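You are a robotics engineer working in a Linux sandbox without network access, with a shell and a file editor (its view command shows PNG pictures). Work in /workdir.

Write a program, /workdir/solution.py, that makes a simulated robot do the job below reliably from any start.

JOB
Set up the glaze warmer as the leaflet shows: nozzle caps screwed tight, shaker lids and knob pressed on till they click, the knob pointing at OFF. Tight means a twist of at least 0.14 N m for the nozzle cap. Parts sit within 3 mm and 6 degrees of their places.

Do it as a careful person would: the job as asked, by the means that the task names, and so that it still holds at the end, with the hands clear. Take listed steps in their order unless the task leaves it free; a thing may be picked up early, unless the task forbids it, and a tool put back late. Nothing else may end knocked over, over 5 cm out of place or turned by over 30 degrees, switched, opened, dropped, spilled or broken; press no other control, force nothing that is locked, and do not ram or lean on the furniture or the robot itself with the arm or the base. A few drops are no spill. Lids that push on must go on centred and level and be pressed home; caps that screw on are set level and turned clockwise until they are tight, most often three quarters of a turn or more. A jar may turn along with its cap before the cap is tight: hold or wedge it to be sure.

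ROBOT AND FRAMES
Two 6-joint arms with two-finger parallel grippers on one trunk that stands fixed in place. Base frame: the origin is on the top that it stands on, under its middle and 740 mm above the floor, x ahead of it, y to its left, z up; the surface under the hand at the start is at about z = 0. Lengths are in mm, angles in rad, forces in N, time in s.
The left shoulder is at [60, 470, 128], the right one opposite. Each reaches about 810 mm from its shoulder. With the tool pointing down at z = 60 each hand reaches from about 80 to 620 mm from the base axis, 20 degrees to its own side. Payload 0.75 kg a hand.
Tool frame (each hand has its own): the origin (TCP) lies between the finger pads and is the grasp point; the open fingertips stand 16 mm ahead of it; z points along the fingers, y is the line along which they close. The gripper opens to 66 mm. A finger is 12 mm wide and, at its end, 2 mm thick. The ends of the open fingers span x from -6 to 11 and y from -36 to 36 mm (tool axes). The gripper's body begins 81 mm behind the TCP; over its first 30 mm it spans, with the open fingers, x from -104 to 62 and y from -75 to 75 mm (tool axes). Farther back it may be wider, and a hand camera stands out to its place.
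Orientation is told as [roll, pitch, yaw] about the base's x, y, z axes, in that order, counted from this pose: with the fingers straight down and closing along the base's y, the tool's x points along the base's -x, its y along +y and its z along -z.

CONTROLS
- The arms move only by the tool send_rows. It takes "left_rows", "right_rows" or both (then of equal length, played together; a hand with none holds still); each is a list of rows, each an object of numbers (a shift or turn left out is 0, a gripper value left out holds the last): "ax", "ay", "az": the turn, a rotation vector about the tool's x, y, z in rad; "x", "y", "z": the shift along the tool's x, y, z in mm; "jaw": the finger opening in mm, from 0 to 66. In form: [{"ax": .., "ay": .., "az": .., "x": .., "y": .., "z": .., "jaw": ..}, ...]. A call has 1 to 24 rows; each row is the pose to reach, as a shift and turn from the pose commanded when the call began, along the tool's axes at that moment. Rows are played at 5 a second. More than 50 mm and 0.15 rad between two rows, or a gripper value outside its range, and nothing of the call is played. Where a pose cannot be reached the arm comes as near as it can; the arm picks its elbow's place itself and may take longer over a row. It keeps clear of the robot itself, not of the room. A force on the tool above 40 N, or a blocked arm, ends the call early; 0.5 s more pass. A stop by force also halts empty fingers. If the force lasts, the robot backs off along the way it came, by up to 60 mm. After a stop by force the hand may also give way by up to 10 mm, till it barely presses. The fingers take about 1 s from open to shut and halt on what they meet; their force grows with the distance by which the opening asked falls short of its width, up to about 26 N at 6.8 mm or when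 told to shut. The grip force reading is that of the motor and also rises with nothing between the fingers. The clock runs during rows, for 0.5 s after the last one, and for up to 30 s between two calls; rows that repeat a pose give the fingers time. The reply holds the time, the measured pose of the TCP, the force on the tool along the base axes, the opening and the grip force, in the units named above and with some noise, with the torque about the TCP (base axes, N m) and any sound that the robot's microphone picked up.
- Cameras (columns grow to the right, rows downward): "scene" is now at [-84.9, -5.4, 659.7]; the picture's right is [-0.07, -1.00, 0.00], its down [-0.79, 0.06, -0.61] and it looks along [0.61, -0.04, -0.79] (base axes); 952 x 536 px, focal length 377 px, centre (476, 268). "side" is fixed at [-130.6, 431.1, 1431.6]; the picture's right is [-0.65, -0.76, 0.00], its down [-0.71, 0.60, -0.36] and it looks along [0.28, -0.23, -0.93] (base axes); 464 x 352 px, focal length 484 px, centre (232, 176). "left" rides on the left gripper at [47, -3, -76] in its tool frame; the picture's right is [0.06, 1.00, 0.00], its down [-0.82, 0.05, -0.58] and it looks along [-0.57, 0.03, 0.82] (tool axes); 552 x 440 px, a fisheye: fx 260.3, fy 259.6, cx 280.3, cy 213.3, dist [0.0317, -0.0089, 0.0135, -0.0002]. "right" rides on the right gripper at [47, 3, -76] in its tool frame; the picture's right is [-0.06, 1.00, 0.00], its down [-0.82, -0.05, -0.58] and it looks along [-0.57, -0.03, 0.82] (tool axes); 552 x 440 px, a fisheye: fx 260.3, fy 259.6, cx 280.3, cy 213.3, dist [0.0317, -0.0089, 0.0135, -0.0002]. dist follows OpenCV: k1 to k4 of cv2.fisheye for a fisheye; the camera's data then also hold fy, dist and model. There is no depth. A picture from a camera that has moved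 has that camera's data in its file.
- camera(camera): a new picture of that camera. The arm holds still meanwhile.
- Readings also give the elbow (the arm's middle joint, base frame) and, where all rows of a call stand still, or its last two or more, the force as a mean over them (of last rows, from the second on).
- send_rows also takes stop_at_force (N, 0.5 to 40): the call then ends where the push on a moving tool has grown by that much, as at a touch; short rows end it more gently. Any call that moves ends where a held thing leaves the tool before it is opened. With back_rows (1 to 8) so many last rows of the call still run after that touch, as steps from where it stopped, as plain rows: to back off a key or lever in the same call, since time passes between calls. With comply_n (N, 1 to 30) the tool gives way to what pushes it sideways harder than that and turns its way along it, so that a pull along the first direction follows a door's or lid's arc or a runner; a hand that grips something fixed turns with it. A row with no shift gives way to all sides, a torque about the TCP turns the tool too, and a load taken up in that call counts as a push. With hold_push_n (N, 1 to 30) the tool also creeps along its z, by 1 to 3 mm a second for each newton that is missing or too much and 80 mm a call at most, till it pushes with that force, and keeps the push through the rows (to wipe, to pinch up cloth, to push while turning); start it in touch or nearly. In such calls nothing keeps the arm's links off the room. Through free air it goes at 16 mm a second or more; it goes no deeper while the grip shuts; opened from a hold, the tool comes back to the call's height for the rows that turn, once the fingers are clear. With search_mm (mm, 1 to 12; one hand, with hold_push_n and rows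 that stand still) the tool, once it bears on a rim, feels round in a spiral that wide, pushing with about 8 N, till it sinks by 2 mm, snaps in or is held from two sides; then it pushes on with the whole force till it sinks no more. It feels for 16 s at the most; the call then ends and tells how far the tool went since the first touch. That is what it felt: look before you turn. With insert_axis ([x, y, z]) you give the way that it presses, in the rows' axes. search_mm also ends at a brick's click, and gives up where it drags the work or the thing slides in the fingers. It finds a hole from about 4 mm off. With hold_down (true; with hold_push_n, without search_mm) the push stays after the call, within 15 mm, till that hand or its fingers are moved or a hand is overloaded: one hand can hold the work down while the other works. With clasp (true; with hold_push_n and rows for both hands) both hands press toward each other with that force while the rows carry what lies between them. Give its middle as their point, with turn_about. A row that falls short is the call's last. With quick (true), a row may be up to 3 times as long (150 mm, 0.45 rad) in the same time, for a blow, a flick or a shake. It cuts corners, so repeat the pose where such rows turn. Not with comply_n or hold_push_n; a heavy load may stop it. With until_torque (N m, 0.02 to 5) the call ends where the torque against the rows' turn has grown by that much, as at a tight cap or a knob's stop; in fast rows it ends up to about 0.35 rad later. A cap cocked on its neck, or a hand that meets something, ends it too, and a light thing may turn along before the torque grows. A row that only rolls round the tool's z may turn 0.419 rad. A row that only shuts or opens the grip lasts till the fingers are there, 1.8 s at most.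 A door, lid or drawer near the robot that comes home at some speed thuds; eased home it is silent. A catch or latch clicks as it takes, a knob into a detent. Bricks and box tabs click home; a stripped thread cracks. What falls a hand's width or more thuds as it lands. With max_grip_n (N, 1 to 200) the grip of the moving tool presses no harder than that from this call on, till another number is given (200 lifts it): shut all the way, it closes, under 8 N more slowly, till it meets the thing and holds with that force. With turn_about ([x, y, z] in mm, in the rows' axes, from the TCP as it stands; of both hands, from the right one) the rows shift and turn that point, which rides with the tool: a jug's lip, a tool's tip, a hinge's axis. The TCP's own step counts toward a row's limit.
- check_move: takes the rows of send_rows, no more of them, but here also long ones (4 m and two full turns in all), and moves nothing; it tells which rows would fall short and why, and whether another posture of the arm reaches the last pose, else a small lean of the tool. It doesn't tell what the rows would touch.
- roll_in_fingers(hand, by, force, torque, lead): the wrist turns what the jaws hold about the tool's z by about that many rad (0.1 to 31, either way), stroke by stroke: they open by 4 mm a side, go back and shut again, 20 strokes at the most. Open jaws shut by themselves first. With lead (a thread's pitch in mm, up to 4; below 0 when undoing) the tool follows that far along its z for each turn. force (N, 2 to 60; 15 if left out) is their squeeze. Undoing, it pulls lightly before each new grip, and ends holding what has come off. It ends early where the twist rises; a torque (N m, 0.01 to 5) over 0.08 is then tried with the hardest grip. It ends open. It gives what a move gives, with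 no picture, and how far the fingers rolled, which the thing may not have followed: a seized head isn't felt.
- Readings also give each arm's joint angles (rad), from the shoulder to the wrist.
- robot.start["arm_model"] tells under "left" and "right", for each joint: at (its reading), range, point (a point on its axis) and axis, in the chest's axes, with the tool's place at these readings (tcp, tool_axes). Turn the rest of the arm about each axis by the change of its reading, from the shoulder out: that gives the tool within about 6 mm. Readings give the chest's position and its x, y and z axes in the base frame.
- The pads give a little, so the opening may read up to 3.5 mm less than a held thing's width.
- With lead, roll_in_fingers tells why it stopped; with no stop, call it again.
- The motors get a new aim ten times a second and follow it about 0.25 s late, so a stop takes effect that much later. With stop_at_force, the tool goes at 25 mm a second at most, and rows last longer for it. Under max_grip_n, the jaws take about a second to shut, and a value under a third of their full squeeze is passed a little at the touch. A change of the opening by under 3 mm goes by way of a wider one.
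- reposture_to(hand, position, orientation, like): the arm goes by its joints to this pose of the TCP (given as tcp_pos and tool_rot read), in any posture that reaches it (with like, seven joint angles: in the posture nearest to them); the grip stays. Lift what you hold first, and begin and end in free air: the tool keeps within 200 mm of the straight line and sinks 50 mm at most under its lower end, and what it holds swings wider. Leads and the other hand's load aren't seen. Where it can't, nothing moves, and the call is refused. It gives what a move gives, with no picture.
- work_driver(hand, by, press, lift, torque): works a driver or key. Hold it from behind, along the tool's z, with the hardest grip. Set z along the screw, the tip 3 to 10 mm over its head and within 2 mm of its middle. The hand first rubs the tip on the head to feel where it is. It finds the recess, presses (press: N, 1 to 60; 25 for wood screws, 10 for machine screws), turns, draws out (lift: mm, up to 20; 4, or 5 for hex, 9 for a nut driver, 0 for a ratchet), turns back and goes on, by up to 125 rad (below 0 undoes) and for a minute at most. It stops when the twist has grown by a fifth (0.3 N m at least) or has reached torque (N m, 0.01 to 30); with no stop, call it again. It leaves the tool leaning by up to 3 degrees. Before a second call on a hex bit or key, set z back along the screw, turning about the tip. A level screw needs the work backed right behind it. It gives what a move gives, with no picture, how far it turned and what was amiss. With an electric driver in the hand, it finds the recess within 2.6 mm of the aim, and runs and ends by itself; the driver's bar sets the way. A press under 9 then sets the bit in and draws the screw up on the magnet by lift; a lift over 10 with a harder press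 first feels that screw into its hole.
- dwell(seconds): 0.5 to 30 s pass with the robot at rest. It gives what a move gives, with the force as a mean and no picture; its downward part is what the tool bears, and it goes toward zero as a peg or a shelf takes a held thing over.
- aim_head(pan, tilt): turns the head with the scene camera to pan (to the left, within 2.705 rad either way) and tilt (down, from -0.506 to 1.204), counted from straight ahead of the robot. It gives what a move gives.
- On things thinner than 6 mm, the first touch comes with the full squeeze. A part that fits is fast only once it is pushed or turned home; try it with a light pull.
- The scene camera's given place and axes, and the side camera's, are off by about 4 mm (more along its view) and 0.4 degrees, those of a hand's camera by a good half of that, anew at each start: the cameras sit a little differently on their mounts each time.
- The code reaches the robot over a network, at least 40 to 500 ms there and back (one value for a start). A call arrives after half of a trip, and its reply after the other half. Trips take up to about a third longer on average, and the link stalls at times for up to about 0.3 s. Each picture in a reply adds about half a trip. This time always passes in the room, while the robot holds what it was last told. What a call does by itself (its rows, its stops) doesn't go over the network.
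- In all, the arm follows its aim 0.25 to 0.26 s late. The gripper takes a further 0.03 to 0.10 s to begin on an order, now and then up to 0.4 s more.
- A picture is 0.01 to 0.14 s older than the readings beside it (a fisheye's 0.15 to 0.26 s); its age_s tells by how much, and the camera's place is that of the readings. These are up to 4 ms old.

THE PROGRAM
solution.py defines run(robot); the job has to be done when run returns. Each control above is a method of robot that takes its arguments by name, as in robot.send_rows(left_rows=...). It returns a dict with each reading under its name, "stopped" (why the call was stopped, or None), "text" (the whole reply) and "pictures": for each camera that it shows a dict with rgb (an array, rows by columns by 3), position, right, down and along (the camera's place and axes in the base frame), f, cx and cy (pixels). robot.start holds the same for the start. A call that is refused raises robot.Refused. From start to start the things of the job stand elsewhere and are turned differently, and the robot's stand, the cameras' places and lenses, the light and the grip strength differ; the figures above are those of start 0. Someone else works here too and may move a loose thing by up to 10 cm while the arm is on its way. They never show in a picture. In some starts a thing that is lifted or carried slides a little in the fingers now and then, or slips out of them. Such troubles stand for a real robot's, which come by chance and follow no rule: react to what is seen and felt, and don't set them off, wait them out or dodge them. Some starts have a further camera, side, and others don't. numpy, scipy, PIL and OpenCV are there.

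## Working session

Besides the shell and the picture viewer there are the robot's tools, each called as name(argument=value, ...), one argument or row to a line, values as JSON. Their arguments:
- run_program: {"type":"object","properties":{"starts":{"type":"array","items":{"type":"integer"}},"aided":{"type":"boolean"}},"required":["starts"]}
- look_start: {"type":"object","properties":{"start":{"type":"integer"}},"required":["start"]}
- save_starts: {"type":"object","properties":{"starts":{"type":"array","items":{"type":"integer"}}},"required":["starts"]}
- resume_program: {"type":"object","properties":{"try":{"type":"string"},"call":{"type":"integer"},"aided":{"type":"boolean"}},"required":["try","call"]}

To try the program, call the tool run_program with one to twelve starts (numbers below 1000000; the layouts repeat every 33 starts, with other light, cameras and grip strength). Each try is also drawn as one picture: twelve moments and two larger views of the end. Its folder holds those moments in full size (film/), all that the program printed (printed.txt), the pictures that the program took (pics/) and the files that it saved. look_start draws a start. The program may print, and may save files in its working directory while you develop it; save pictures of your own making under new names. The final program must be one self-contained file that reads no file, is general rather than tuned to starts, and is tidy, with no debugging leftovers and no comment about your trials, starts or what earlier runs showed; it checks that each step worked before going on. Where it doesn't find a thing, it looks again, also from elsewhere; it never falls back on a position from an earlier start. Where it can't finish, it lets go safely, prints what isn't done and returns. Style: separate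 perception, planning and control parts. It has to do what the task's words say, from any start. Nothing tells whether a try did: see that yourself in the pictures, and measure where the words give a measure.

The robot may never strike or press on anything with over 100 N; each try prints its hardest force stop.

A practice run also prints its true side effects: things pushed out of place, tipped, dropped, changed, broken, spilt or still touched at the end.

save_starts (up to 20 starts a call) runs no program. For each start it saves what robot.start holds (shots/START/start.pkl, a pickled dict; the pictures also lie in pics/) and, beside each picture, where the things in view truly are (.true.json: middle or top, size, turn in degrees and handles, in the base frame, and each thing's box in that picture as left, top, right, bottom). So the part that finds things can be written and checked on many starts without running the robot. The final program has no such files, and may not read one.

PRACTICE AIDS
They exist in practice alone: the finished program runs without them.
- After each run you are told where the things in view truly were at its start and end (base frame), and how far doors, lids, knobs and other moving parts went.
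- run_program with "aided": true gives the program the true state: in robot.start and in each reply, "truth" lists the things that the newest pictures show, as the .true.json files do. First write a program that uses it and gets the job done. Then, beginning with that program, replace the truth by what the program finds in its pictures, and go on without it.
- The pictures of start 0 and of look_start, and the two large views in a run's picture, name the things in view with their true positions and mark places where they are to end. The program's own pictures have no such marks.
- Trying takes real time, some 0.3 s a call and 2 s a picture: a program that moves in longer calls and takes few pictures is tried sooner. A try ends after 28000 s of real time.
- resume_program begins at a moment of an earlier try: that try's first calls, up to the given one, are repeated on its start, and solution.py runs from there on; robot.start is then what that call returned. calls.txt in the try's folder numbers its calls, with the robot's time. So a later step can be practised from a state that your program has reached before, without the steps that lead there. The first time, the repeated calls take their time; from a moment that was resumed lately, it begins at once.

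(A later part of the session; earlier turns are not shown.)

```bash
cd /workdir && wc -l src/*.py && ls runs | tail -20 && cat dev/exp.py && cat dev/hook.py
```

```text
   296 src/a_geometry.py
    54 src/b_colours.py
   233 src/b_models.py
   279 src/c_picture.py
   193 src/d_world.py
   345 src/e_search.py
   222 src/f_eyes.py
   418 src/g_plan.py
   147 src/h_control.py
   376 src/i_job.py
  2563 total
004_start31
004_start33
004_start6
004_start7
005_start13
005_start21
005_start4
005_start8
006_start13
006_start21
006_start4
006_start8
007_start10
007_start13
007_start21
007_start8
008_start0
008_start19
008_start28
008_start6
def wanted(seat): return True
def screw(s,seat):
    hand,arm,place=s.hand,s.arm,seat.pose; h=hand.name; total=0; fine='straw' in seat.label
    def st(tag): note(' TURN',tag,'%.2f'%total,'lag %.1f'%((arm.command-hand.joints)[5]*1e3*hand.chain.sense),'twist %.2f'%hand.twist,'gap',hand.gap,DEV.last[h+'_gripper_force'])
    force=Worker.CAP_SQUEEZE={6:8,19:12,0:17,28:200}[DEV.start]
    arm.grip(0,force); extra=0
    for i in range(60):
        small=fine and total>8.2
        cap=s.watch(seat) if not small or i%5==0 or extra else hand.tool@hand.hold
        upright=shifted(nearest_spin(CAP,place,cap),(cap[2,3]-place[2,3])*Z)
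        path,angle=turning(hand,upright@inverse(hand.hold),place[:3,3],1.4,sink=2)
        if angle<0.2: s.wind_back(seat); st('regrip'); continue
        if small: path,angle=turning(hand,upright@inverse(hand.hold),place[:3,3],.15,sink=1.5)
        q=hand.tool
        try: arm.move(path,speed=30,free=False,**({} if fine else {'until_torque':0.12 if 'choc' in seat.label else 0.22})); stop=None
        except Setback as e: stop=str(e)
        total+=-twist_between(q,hand.tool)[2]; st(stop)
        if stop and not fine or total>8.2 and (hand.twist>.17 or extra): extra+=1
        if extra>=(6 if fine else 2) or total>15: break
    arm.send([arm.command]*5); st('rest'); s.watch(seat)
Worker.screw=screw

# ---------------- development hook
import pickle,time,traceback,builtins,os
cv2.setNumThreads(1)
np.set_printoptions(precision=1,suppress=True,linewidth=250,floatmode='fixed')
UN=np.r_[DEG,DEG,DEG,1,1,1]
class DEV: log=[]; snaps=[]; clock=0; t0=time.time(); out=None; truth={}; start=None; n=0; npic=0; wait=0; job=None
def note(*a):
    if DEV.out: builtins.print(f'{DEV.n} {DEV.clock:.0f}',*a,file=DEV.out,flush=True)
def print(*a): note('PRINT',*a); builtins.print(*a)
class Proxy:
    def __init__(s,r): s.r=r; s.start=r.start; s.Refused=r.Refused
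    def __getattr__(s,n):
        def f(**k):
            t=time.time(); r=getattr(s.r,n)(**k); DEV.wait+=time.time()-t; DEV.n+=1; DEV.clock=r.get('clock',DEV.clock); DEV.npic+=bool(r['pictures'])
            DEV.log.append((n,k,{**r,'pictures':{c:{a:b for a,b in d.items() if a!='rgb'} for c,d in r['pictures'].items()}})); DEV.last=r
            extra=[l for l in r['text'].split('\n') if l and not l.startswith(('clock','left_','right_','chest','head pan','taken','left joints allow','right joints allow','stops so far','hardest press','stopped in'))]
            if extra: note('TEXT',n,' | '.join(extra))
            return r
        return f
def true_of(part):
    W=DEV.job.world; c=[t for t in DEV.last.get('truth',[]) if t['name'].split()[-1]==part.kind.name.split()[-1]]
    if not c or DEV.origin is None: return ''
    me=carry(inverse(W.warmer.pose),part.centre); t=min(c,key=lambda t:length(me+DEV.origin-t['centre']))
    return f"{part.kind.name} true {np.subtract(t['centre'],DEV.origin)} tilt {t['tilt']} yaw {t['yaw']} est-true {me+DEV.origin-t['centre']} tilt {tilt_of(part.pose)/DEG:.1f}"
_look=Eyes.look
def look(s,hand,focus=(),**k):
    p=_look(s,hand,focus,**k); W=s.world
    if hand.load: hand.load.pose=hand.tool@hand.hold
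    for x in ([hand.load] if hand.load else focus): note('   pic',DEV.npic,true_of(x))
    DEV.snaps.append(dict(n=DEV.n,npic=DEV.npic,cam=hand.name,pose=p.pose,doubt=p.doubt,joints=hand.joints,gap=hand.gap,hold=hand.hold,seized=hand.seized,mount=hand.mount,warmer=W.warmer.pose,leaflet=W.leaflet.pose,load=W.parts.index(hand.load) if hand.load else None,focus=[W.parts.index(x) for x in focus],parts=[(x.pose,x.known,x.seated,x.doubt) for x in W.parts]))
    return p
Eyes.look=look
def run(robot):
    DEV.out=open('notes.txt','w'); DEV.start=STARTS.get(tuple(robot.start['left_tcp_pos']))
    pl=[t['centre'] for t in robot.start.get('truth',[]) if t['name']=='well plate']; DEV.origin=np.array([pl[0][0]-45,pl[0][1]-285,0]) if pl else None
    DEV.log.append(('start',{},{**robot.start,'pictures':{c:{a:b for a,b in d.items() if a!='rgb'} for c,d in robot.start['pictures'].items()}}))
    try: DEV.job=Job(Proxy(robot)); DEV.job.run()
    except Exception: print(traceback.format_exc()[-900:])
    finally:
        pickle.dump((DEV.log,DEV.snaps),open('log.pkl','wb')); print(f'real {time.time()-DEV.t0:.0f} waiting {DEV.wait:.0f} calls {DEV.n} pics {DEV.npic} clock {DEV.clock}')
```

```bash
cd /workdir && cat src/h_control.py
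```

```text
# ======================================================================================
# Control: moving an arm
# ======================================================================================

class Setback(Exception):
    """Something didn't go as planned; the step is taken up again from what can be seen."""


class Friction:
    """How far each joint's command has to lead for the joint to move: a sag under the arm's weight,
    plus or minus a dead zone.  A Kalman filter per joint follows how both differ from the usual."""
    WIDTHS = np.array([3, 17, 7, 5.5, 5, 5.5]) * 1e-3

    def __init__(self):
        self.state = np.zeros((6, 2))
        self.covariance = np.tile(np.diag([0.3, 0.2]) ** 2, (6, 1, 1))

    def lead(self, joints, directions):
        outward = np.sin(joints[1] + Chain.CRANK)
        sag = np.array([0, -13 - 19 * outward, -5, 0, -1, 0]) * 1e-3 + self.WIDTHS * self.state[:, 0]
        return sag + directions * self.WIDTHS * ([1, 0.76 + 0.41 * outward, 1, 1, 1, 1] + self.state[:, 1])

    def forget(self, share):
        self.covariance += share * np.diag([0.25, 0.08]) ** 2

    def observe(self, joints, directions, command):
        """Learns from where the joints came to rest; a direction of 0 stands for one that is unknown."""
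        surplus = command - joints - self.lead(joints, directions)
        # A nearly straight arm may bend its elbow otherwise than asked, with the tool just where it should be.
        surplus -= surplus[2] / (1 + (joints[2] / 0.9) ** 6) * np.array([0, -0.5, 1, 0, -0.5, 0])
        surplus = np.clip(surplus / self.WIDTHS, -0.7, 0.7)
        for joint in np.flatnonzero(directions):
            row = np.array([1, directions[joint]])
            gain = self.covariance[joint] @ row / (row @ self.covariance[joint] @ row + 0.08 ** 2)
            self.state[joint] = np.clip(self.state[joint] + gain * surplus[joint], [-3, -0.6], [3, 0.8])
            self.covariance[joint] -= np.outer(gain, row @ self.covariance[joint])


class Arm:
    """Drives one hand along paths of joint angles, making up for the friction of its joints."""
    STIFFNESS = np.array([43, 250, 240, 10.4, 37, 10.4])     # N m per rad
    ROW_FIELDS = ("x", "y", "z", "ax", "ay", "az", "jaw")

    def __init__(self, drives, hand):
        self.drives, self.hand, self.chain = drives, hand, hand.chain
        self.friction = Friction()
        self.command, self.anchored = hand.joints.copy(), False

    def anchor(self):
        """Rows count from the pose last commanded; this makes that pose known again without moving the arm."""
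        command = self.hand.joints + self.friction.lead(self.hand.joints, 0)
        tool = self.chain.forward(command)
        with contextlib.suppress(Setback):
            self.drives.call("reposture_to", hand=self.hand.name, position=tool[:3, 3].tolist(),
                             orientation=Rotation.from_matrix(tool[:3, :3] @ DOWN).as_euler("xyz").tolist(),
                             like=np.insert(command, 2, 0).tolist())
            self.command, self.anchored = command, True

    def send(self, commands, jaw=None, **options):
        """Plays joint commands as rows, with further rows between those that lie too far apart."""
        rows = [self.command]
        for command in np.clip(commands, self.chain.LOW - 0.03, self.chain.HIGH + 0.02):
            step = twist_between(self.chain.forward(rows[-1]), self.chain.forward(command))
            count = int(max(length(step[3:]) / 48.5, length(step[:3]) / 0.146)) + 1
            rows += list(np.linspace(rows[-1], command, count + 1)[1:])
        for batch in np.array_split(np.array(rows[1:]), (len(rows) + 22) // 24):
            moves = inverse(self.chain.forward(self.command)) @ self.chain.forward(batch)
            values = [np.r_[move[:3, 3], turn_vector(move[:3, :3]), [] if jaw is None else [jaw]] for move in moves]
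            named = [dict(zip(self.ROW_FIELDS, row.tolist())) for row in values]
            self.drives.call("send_rows", **{f"{self.hand.name}_rows": named}, **options)
            self.command = batch[-1]

    def _paced(self, path, speed):
        """Postures along a path, one for each row: gently away, at `speed` mm a row, and gently in."""
        path = finely(np.vstack([self.hand.joints, path]), 0.01)
        tools = self.chain.forward(path)
        twists = np.array([twist_between(a, b) for a, b in zip(tools, tools[1:])])
        steps = np.maximum(length(twists[:, 3:]), 310 * length(twists[:, :3])) + 1e-6
        covered = np.cumsum(steps) - steps / 2
        times = np.r_[0, np.cumsum(steps / np.minimum(speed, 6 + 0.8 * np.minimum(covered, steps.sum() - covered)))]
        rows = np.linspace(0, times[-1], int(np.ceil(times[-1])) + 1)
        return np.array([np.interp(rows, times, angles) for angles in path.T]).T

    def _leading(self, postures):
        """The commands under which the joints pass through these postures, and the way that each joint
        last turns (0 where it turns too little to tell)."""
        commands, last, run = [self.command], postures[0], np.zeros(6)
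        for posture in postures[1:]:
            step = np.where(abs(posture - last) > 0.0005, posture - last, 0)
            commands.append(np.where(step, posture + self.friction.lead(posture, np.sign(step)), commands[-1]))
            last, run = last + step, np.where(step * run < 0, step, run + step)
        return commands[1:], np.sign(run) * (abs(run) > 0.004)

    def _follow(self, postures, free, **options):
        commands, directions = self._leading(postures)
        self.send(commands + commands[-1:], **options)
        self.friction.forget(0.05 + min(2 * length((postures[-1] - postures[0])[1:5]), 1))
        #D note('  mv', self.hand.name[0], len(postures), 'dq', (postures[-1]-postures[0])*1e3, 'miss', (self.hand.joints-postures[-1])*1e3, 'lead', (self.command-self.hand.joints)*1e3, 'F%.0f' % length(np.array(DEV.last[self.hand.name+'_force'])))
        if free:
            self.friction.observe(self.hand.joints, directions, self.command)
            self.anchored &= abs(self.hand.joints - postures[-1]).max() < 0.04

    def move(self, path, speed=44, free=True, **options):
        """Follows a path of postures.  In `free` air the friction is learnt from how the joints end."""
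        if not self.anchored:
            self.anchor()
        self._follow(self._paced(path, speed), free, **options)

    def run_up(self, start, goal):
        """Comes to a posture with every joint in motion, which ends more exactly than a small step would."""
        start = goal - np.where(goal < start, -1, 1) * np.maximum(abs(goal - start), 0.005)
        self._follow([*self._paced([start], 14), start, goal], free=True)

    def press(self, joints, force):
        """Bears down in this posture on what the tool touches, with this force in N."""
        rates = self.chain.jacobian(joints, carry(self.chain.forward(joints), PINCH))[5] / 1000
        leads = -force * rates / self.STIFFNESS
        self.send([joints + leads + self.friction.lead(joints, np.clip(leads / 0.003, -1, 1))] * 2)

    def grip(self, gap, force=200):
        self.send([self.command] * 2, gap, max_grip_n=force)
        self.friction.forget(1)


class Drives:
    """Passes calls on to the robot, keeps the hands' readings up to date, and counts the clicks heard."""

    def __init__(self, robot, world):
        self.robot, self.clicks = robot, 0
        self.arms = {hand: Arm(self, hand) for hand in world.hands}

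    def call(self, name, **arguments):
        try:
            reply = getattr(self.robot, name)(**arguments)
        except self.robot.Refused as refusal:
            raise Setback(f"refused: {refusal}") from refusal
        self.clicks += any(sound in str(reply.get("heard")) for sound in ("snap", "click"))
        for hand, arm in self.arms.items():
            if f"{hand.name}_tcp_pos" in reply:
                hand.read(reply)
            if reply["stopped"]:
                arm.command, arm.anchored = hand.joints.copy(), False
        if reply["stopped"]:
            raise Setback(reply["stopped"])
        return reply
```

```bash
cd /workdir && cat src/i_job.py
```

```text
# ======================================================================================
# Control: handling parts under the hand's camera
# ======================================================================================

class Worker:
    """One arm at work: it gets about, and takes, fits, fastens and leaves parts."""
    TIGHT = 0.2         # N m
    CAP_SQUEEZE = 13    # N

    def __init__(self, arm, eyes):
        self.arm, self.hand, self.eyes, self.world = arm, arm.hand, eyes, eyes.world

    # ---- getting about

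    def travel(self, joints, jaw=None):
        path = route(self.world, self.hand, joints, max(self.hand.gap, jaw or 0))
        if path is None:
            raise Setback(f"the {self.hand.name} arm finds no free way")
        #D note(' route', self.hand.name, 'gap %.1f' % Room(self.world, self.hand).least_gap(path[len(path)//4:1+3*len(path)//4], self.hand.gap).min(), 'top %.0f' % self.hand.chain.forward(path)[:, 2, 3].max())
        self.arm.move(path, jaw=jaw)

    def slide(self, *tools, **options):
        """Goes through tool poses on straight lines."""
        legs = itertools.pairwise([self.hand.tool, *tools])
        self.arm.move(np.vstack([straight(self.hand, start, end)[1:] for start, end in legs]), **options)

    def steer(self, tool, pivot, tolerance, tries=3):
        """Brings the tool to a pose from above, till its point `pivot` is within `tolerance` sideways."""
        hand, point = self.hand, pose(position=pivot)
        start, goal = (within_reach(hand, shifted(tool, height * Z), pivot) for height in (6, 0))
        for _ in range(tries):
            miss = twist_between(hand.tool @ point, hand.tool_at(goal) @ point)
            #D note('  steer', miss/UN)
            if length(miss[3:5]) < tolerance and abs(miss[5]) < 1.5 and length(miss[:3]) < 1.5 * DEG * tolerance:
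                return
            self.arm.run_up(start, goal)

    def unfold(self):
        """Leaves the starting pose upward and swings out of the head camera's view."""
        waist, *_, wrist = self.hand.joints
        self.arm.move([np.r_[waist, RAISED, wrist], np.r_[0, RAISED, 0], PARKED], jaw=FULL_GAP)

    def park(self):
        if abs(self.hand.joints - PARKED).max() > 0.1:
            self.travel(PARKED)

    def look(self, focus=()):
        self.eyes.look(self.hand, focus)
        if self.world.warmer.support < 0.3:
            raise Setback("the warmer isn't seen where it was")

    def views(self, targets, distance):
        """Pictures of those of the targets that this arm can get a view of."""
        pictures = []
        for target in targets:
            joints = viewpoint(self.world, self.hand, target, distance)
            if joints is not None:
                with contextlib.suppress(Setback):
                    self.travel(joints, FULL_GAP)
                    pictures.append(self.eyes.look(self.hand))
        self.park()
        return pictures

    # ---- taking and leaving parts

    def locate(self, part):
        """The part's pose as seen now, which must be near the one expected."""
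        expected = part.pose
        self.look([part])
        part.pose = nearest_spin(part.kind, part.pose, expected)
        change = twist_between(expected, part.pose)
        if not part.known or length(change[:3]) > 15 * DEG or length(change[3:]) > 12:
            raise Setback(f"the {part.kind.name} isn't where it was")
        return part.pose

    def take(self, part, grip, force=200):
        room, tool = Room(self.world, self.hand, without=[part]), part.pose @ grip.pose
        self.travel(within_reach(self.hand, stand_off(room, tool, 65)), best_opening(room, tool, grip.width))
        self.slide(self.locate(part) @ grip.pose @ pose(position=-0.5 * Z), speed=20)
        self.steer(self.locate(part) @ grip.pose, PINCH, 1.5, tries=2)
        self.seize(part, grip.width, force)

    def seize(self, part, width, force=200):
        seen = inverse(self.hand.tool) @ part.pose
        self.arm.grip(0, force)
        #D note(' gap', self.hand.gap, width)
        if not max(width - 5.5, EMPTY_GAP) < self.hand.gap < width + 2.5:
            self.let_go(part, width)
            raise Setback(f"the fingers missed the {part.kind.name}")
        self.hand.take_hold(part, seen)

    def let_go(self, part, width):
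        """Opens the fingers round a part and draws them back."""
        room = Room(self.world, self.hand, without=[part])
        self.arm.grip(best_opening(room, self.hand.tool, width))
        self.hand.load = None
        self.slide(stand_off(room, self.hand.tool, 55), speed=20)

    def bring(self, transfer, height):
        """Carries the load to some height above where it is to be left, and returns that pose."""
        hand, stop = self.hand, transfer.stop
        place = nearest_spin(hand.load.kind, stop.pose if stop.arrival is None else stop.arrival, transfer.release @ hand.hold)
        self.travel(within_reach(hand, shifted(place, height * Z) @ inverse(hand.hold), hand.hold[:3, 3]))
        return place

    def set_down(self, transfer):
        hand, part = self.hand, self.hand.load
        place = self.bring(transfer, 20)
        self.look()
        self.steer(shifted(place, 3 * Z) @ inverse(hand.hold), hand.hold[:3, 3], 2, tries=1)
        self.slide(shifted(hand.tool, (place[2, 3] - 1 - (hand.tool @ hand.hold)[2, 3]) * Z), speed=5, free=False)
        part.pose = self.world.nearest_rest(part.kind, hand.tool @ hand.hold)
        part.doubt = spread([0.1 * DEG, 0.1 * DEG, 3 * DEG], [3, 3, 0.15])
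        self.let_go(part, hand.gap)
        self.look([part])

    # ---- putting parts into their seats

    def watch(self, seat):
        """The load's pose as seen now."""
        hand, before = self.hand, self.hand.seized
        self.look([] if seat.host.kind in (WARMER, INSERT) else [seat.host])
        if hand.load.support < 0.3:
            raise Setback(f"the {seat.kind.name} isn't seen in the fingers")
        if length(twist_between(before, hand.seized)[:3]) > 10 * DEG:
            raise Setback(f"the {seat.kind.name} has slid in the fingers")
        return hand.tool @ hand.hold

    def mount(self, seat, transfer):
        like = self.bring(transfer, seat.depth + 25)
        self.watch(seat)
        for gate in seat.gates:
            self.enter(seat, gate, like)
        if not seat.kind.squat:
            self.sink(seat, like)

    def enter(self, seat, gate, like):
        """Tries the load into an opening, lightly, and each time a little more aside, till it is seen inside."""
        hand, clicks = self.hand, self.arm.drives.clicks
        for attempt in range(8):
            aside = np.r_[DEG * np.sin(1.9 * attempt) * Z, 0.55 * np.sqrt(attempt) * about(2, 2.4 * attempt)[0]]
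            for last in (False, True):
                poses = gate.way_in(seat.kind, twisted(seat.nearest(like), aside), hand.chain.shoulder)
                self.steer(poses[0] @ inverse(hand.hold), hand.hold[:3, 3], 0.7 if gate.across else 0.4, 3 if last else 1)
                if last:
                    start = pose(poses[0][:3, :3], np.r_[poses[0][:2, 3], (hand.tool @ hand.hold)[2, 3]])
                    #D note('  aimed', twist_between(hand.tool @ hand.hold, poses[0])/UN)
                    self.slide(*(poses[1:] @ inverse(start) @ hand.tool), speed=10 if gate.across else 5, free=False)
                heights = seat.foot_heights(self.watch(seat)) - gate.height
            #D note(' PECK', seat.label, attempt, '%.1f %.1f' % (heights.min(), heights.max()))
            if heights.max() < -0.4 * gate.stroke or self.arm.drives.clicks > clicks:
                return
            self.slide(shifted(hand.tool, (8 - heights.min()) * Z), speed=8, free=False)
        raise Setback(f"the {seat.kind.name} doesn't go in")

    def sink(self, seat, like):
        """Lowers the load to the bottom of its seat in short steps, easing off where it sticks."""
        hand = self.hand
        for _ in range(3):
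            path = straight(hand, hand.tool, shifted(seat.nearest(like), -1.5 * Z) @ inverse(hand.hold))[1:]
            for piece in np.array_split(path, (len(path) + 1) // 2):
                self.arm.move(piece, speed=8, free=False)
                if hand.tool[2, 3] - hand.tool_at(piece[-1])[2, 3] > 5:
                    break
            if seat.foot_heights(self.watch(seat)).max() < 2 + seat.kind.radius / 50:
                return
            self.slide(shifted(hand.tool, 4 * Z), speed=8, free=False)
        raise Setback(f"the {seat.kind.name} sticks on its way in")

    # ---- fastening

    def press_home(self, seat, clicks):
        """Presses the load on, ever harder, till more than so many clicks have been heard."""
        hand, drives = self.hand, self.arm.drives
        home = within_reach(hand, shifted(hand.tool, -seat.foot_heights(hand.tool @ hand.hold).mean() * Z))
        for force in (10, 16, 22, 28):
            self.arm.press(home, force)
            #D note(' press', force, drives.clicks - clicks, seat.foot_heights(hand.tool @ hand.hold).mean().round(1), DEV.last[hand.name + '_force'])
            if drives.clicks > clicks:
                break
        self.arm.press(hand.joints, 0)
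        if drives.clicks == clicks:
            raise Setback(f"the {seat.label} doesn't click")

    def screw(self, seat):
        """Turns the held cap clockwise about its own axis till it is tight."""
        hand, place = self.hand, seat.pose
        for _ in range(24):
            cap = self.watch(seat)
            upright = shifted(nearest_spin(CAP, place, cap), (cap[2, 3] - place[2, 3]) * Z)
            path, angle = turning(hand, upright @ inverse(hand.hold), place[:3, 3], 1.4, sink=2)
            if angle < 0.2:
                self.wind_back(seat)
            elif self.stroke(path):
                return
        raise Setback(f"the {seat.label} doesn't get tight")

    def stroke(self, path):
        try:
            self.arm.move(path, speed=30, free=False, until_torque=self.TIGHT)
        except Setback as setback:
            if "torque" not in str(setback):
                raise
            return True
        return False

    def wind_back(self, seat):
        """Opens the fingers, turns the wrist back round the cap, and takes a new grip."""
        hand, cap, width = self.hand, self.hand.load, self.hand.gap + 1
        cap.pose, cap.doubt, cap.seated = hand.tool @ hand.hold, snug(CAP), True
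        path, _ = turning(hand, shifted(hand.tool, 2 * Z), cap.pose[:3, 3], -5.6)
        self.arm.grip(width + 18)
        hand.load = None
        self.arm.move(path)
        like = hand.tool @ hand.hold
        self.steer(nearest_spin(CAP, self.locate(cap), like) @ inverse(hand.hold), PINCH, 1.0, tries=2)
        self.seize(cap, width, self.CAP_SQUEEZE)


# ======================================================================================
# The job
# ======================================================================================

class Job:
    """Works through the leaflet's steps."""

    def __init__(self, robot):
        self.world = World(robot.start)
        self.drives = Drives(robot, self.world)
        self.eyes = Eyes(self.drives.call, self.world)
        self.workers = {hand: Worker(arm, self.eyes) for hand, arm in self.drives.arms.items()}
        self.seats = seats_of(self.world)

    def overview(self):
        for worker in self.workers.values():
            worker.park()
        for pan, tilt in ((0.0, 1.02), (0.25, 0.9), (-0.25, 0.9)):
            self.drives.call("aim_head", pan=pan, tilt=tilt)
            picture = self.eyes.overview()
            if picture:
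                return picture
        raise Setback("the warmer isn't to be seen")

    def survey(self, scatter=0):
        """Looks over the whole table with all cameras for the parts that are missing."""
        pictures = [self.overview()]
        for hand, worker in self.workers.items():
            side = [1, -hand.chain.sense, 1]
            targets = np.r_[carry(self.world.warmer.pose, np.multiply([(-60, 140, 0), (140, 170, 0), (170, 400, 0)], side)),
                            np.multiply([(210, 380, 0)], side)]
            pictures += worker.views(targets + scatter * RANDOM.normal(size=targets.shape) * [1, 1, 0], 330)
        self.eyes.search(pictures, self.world.parts)
        #D for p in self.world.parts: note('found', p.kind.name, p.known, p.centre, '%.0f' % (tilt_of(p.pose)/DEG))

    def find(self, kind):
        """A loose part of this kind.  If none is known, it is sought where it was last seen, then everywhere."""
        parts = [part for part in self.world.parts if part.kind is kind and not part.seated]
        if not any(part.known for part in parts):
            place, pictures = parts[0].centre * [1, 1, 0], [self.overview()]
            for hand, worker in self.workers.items():
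                if 150 < length(place - hand.chain.shoulder) < 620 and place[0] > 50:
                    pictures += worker.views([place], 280)
            self.eyes.search(pictures, parts, place, 250)
        if not any(part.known for part in parts):
            self.survey(scatter=40)
        part = max(parts, key=lambda part: (any(hand.load is part for hand in self.workers), part.known, part.centre[1]))
        if not part.known:
            raise Setback(f"the {kind.name} isn't to be seen")
        return part

    def fetch(self, part, goal):
        """Has a part in one hand so that it can go to the goal, after what stop-overs that takes."""
        for _ in range(5):
            held = any(hand.load is part for hand in self.workers)
            transfer = Planner(self.world, part).onward(goal) if held else Planner(self.world, part).transfer(goal)
            if transfer is None:
                break
            #D note('PLAN', part.kind.name, transfer.hand.name, 'final' if transfer.stop is goal else transfer.stop.pose[:3, 3], 'cost %.1f' % transfer.cost, 'lean %.0f %.0f' % (180-tilt_of(part.pose @ transfer.grip.pose)/DEG, 180-tilt_of(transfer.release)/DEG), part.centre)
            self.workers[self.world.other(transfer.hand)].park()
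            if not held:
                self.workers[transfer.hand].take(part, transfer.grip)
            if transfer.stop is goal:
                return transfer
            self.workers[transfer.hand].set_down(transfer)
            if not part.known:
                raise Setback(f"the {part.kind.name} isn't where it was set down")
        raise Setback(f"there is no way to bring the {part.kind.name}")

    def fill(self, seat):
        transfer = self.fetch(self.find(seat.kind), seat.stop())
        worker, clicks = self.workers[transfer.hand], self.drives.clicks
        try:
            worker.mount(seat, transfer)
            if seat.kind in (LID, KNOB):
                worker.press_home(seat, clicks)
        except Setback:
            if self.drives.clicks == clicks:
                raise
        self.leave(worker, seat)
        seat.done = seat.kind is not CAP

    def tighten(self, seat):
        hand, grip = screwing_grip(self.world, seat.part)
        if hand is None:
            raise Setback(f"no hand can turn the {seat.label}")
        #D note('PLAN', seat.label, hand.name, 'final', 'cost 0', 'lean %.0f' % (180-tilt_of(grip.pose)/DEG))
        worker = self.workers[hand]
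        self.workers[self.world.other(hand)].park()
        worker.take(seat.part, grip, worker.CAP_SQUEEZE)
        try:
            worker.screw(seat)
        finally:
            if hand.load:
                self.leave(worker, seat)
        seat.done = True

    def leave(self, worker, seat):
        """Lets go of a part in its seat and checks that it sits there."""
        hand, part = worker.hand, worker.hand.load
        sunk = min(seat.foot_heights(hand.tool @ hand.hold).mean(), 0) if seat.kind is CAP else 0
        seat.part, part.pose, part.seated = part, shifted(seat.pose, sunk * Z), True
        self.persist(functools.partial(worker.let_go, part, hand.gap), 3)
        if not self.eyes.confirm(hand, part):
            seat.part = None
            raise Setback(f"the {seat.label} doesn't sit in its place")
        #D note('SEATED', seat.label)

    def complete(self, seat):
        if seat.part is None:
            self.fill(seat)
        if not seat.done:
            self.tighten(seat)

    def recover(self):
        """Takes stock after a setback: what has left the fingers is missing."""
        for hand in self.workers:
            part = hand.load
            if part and hand.gap < EMPTY_GAP:
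                part.pose, part.known, hand.load = hand.tool @ hand.hold, False, None

    def put_down_loads(self):
        for hand, worker in self.workers.items():
            transfer = hand.load and Planner(self.world, hand.load).onward()
            if transfer:
                worker.set_down(transfer)

    def persist(self, step, tries):
        """Takes a step, again after each setback, and tells whether it got through."""
        for _ in range(tries):
            try:
                step()
                return True
            except Setback as setback:
                print(str(setback)[:110])
                self.recover()
        return False

    def run(self):
        for worker in self.workers.values():
            self.persist(worker.unfold, 2)
        if self.persist(self.survey, 2):
            for seat in self.seats:
                #D if not wanted(seat): continue
                if seat.host is self.world.warmer or seat.host.seated:
                    if not self.persist(functools.partial(self.complete, seat), 5):
                        self.persist(self.put_down_loads, 3)
        for worker in self.workers.values():
            self.persist(worker.park, 3)
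        undone = [seat.label for seat in self.seats if not seat.done]
        print("Not done: " + ", ".join(undone) if undone else "The glaze warmer is set up.")


def run(robot):
    Job(robot).run()
```

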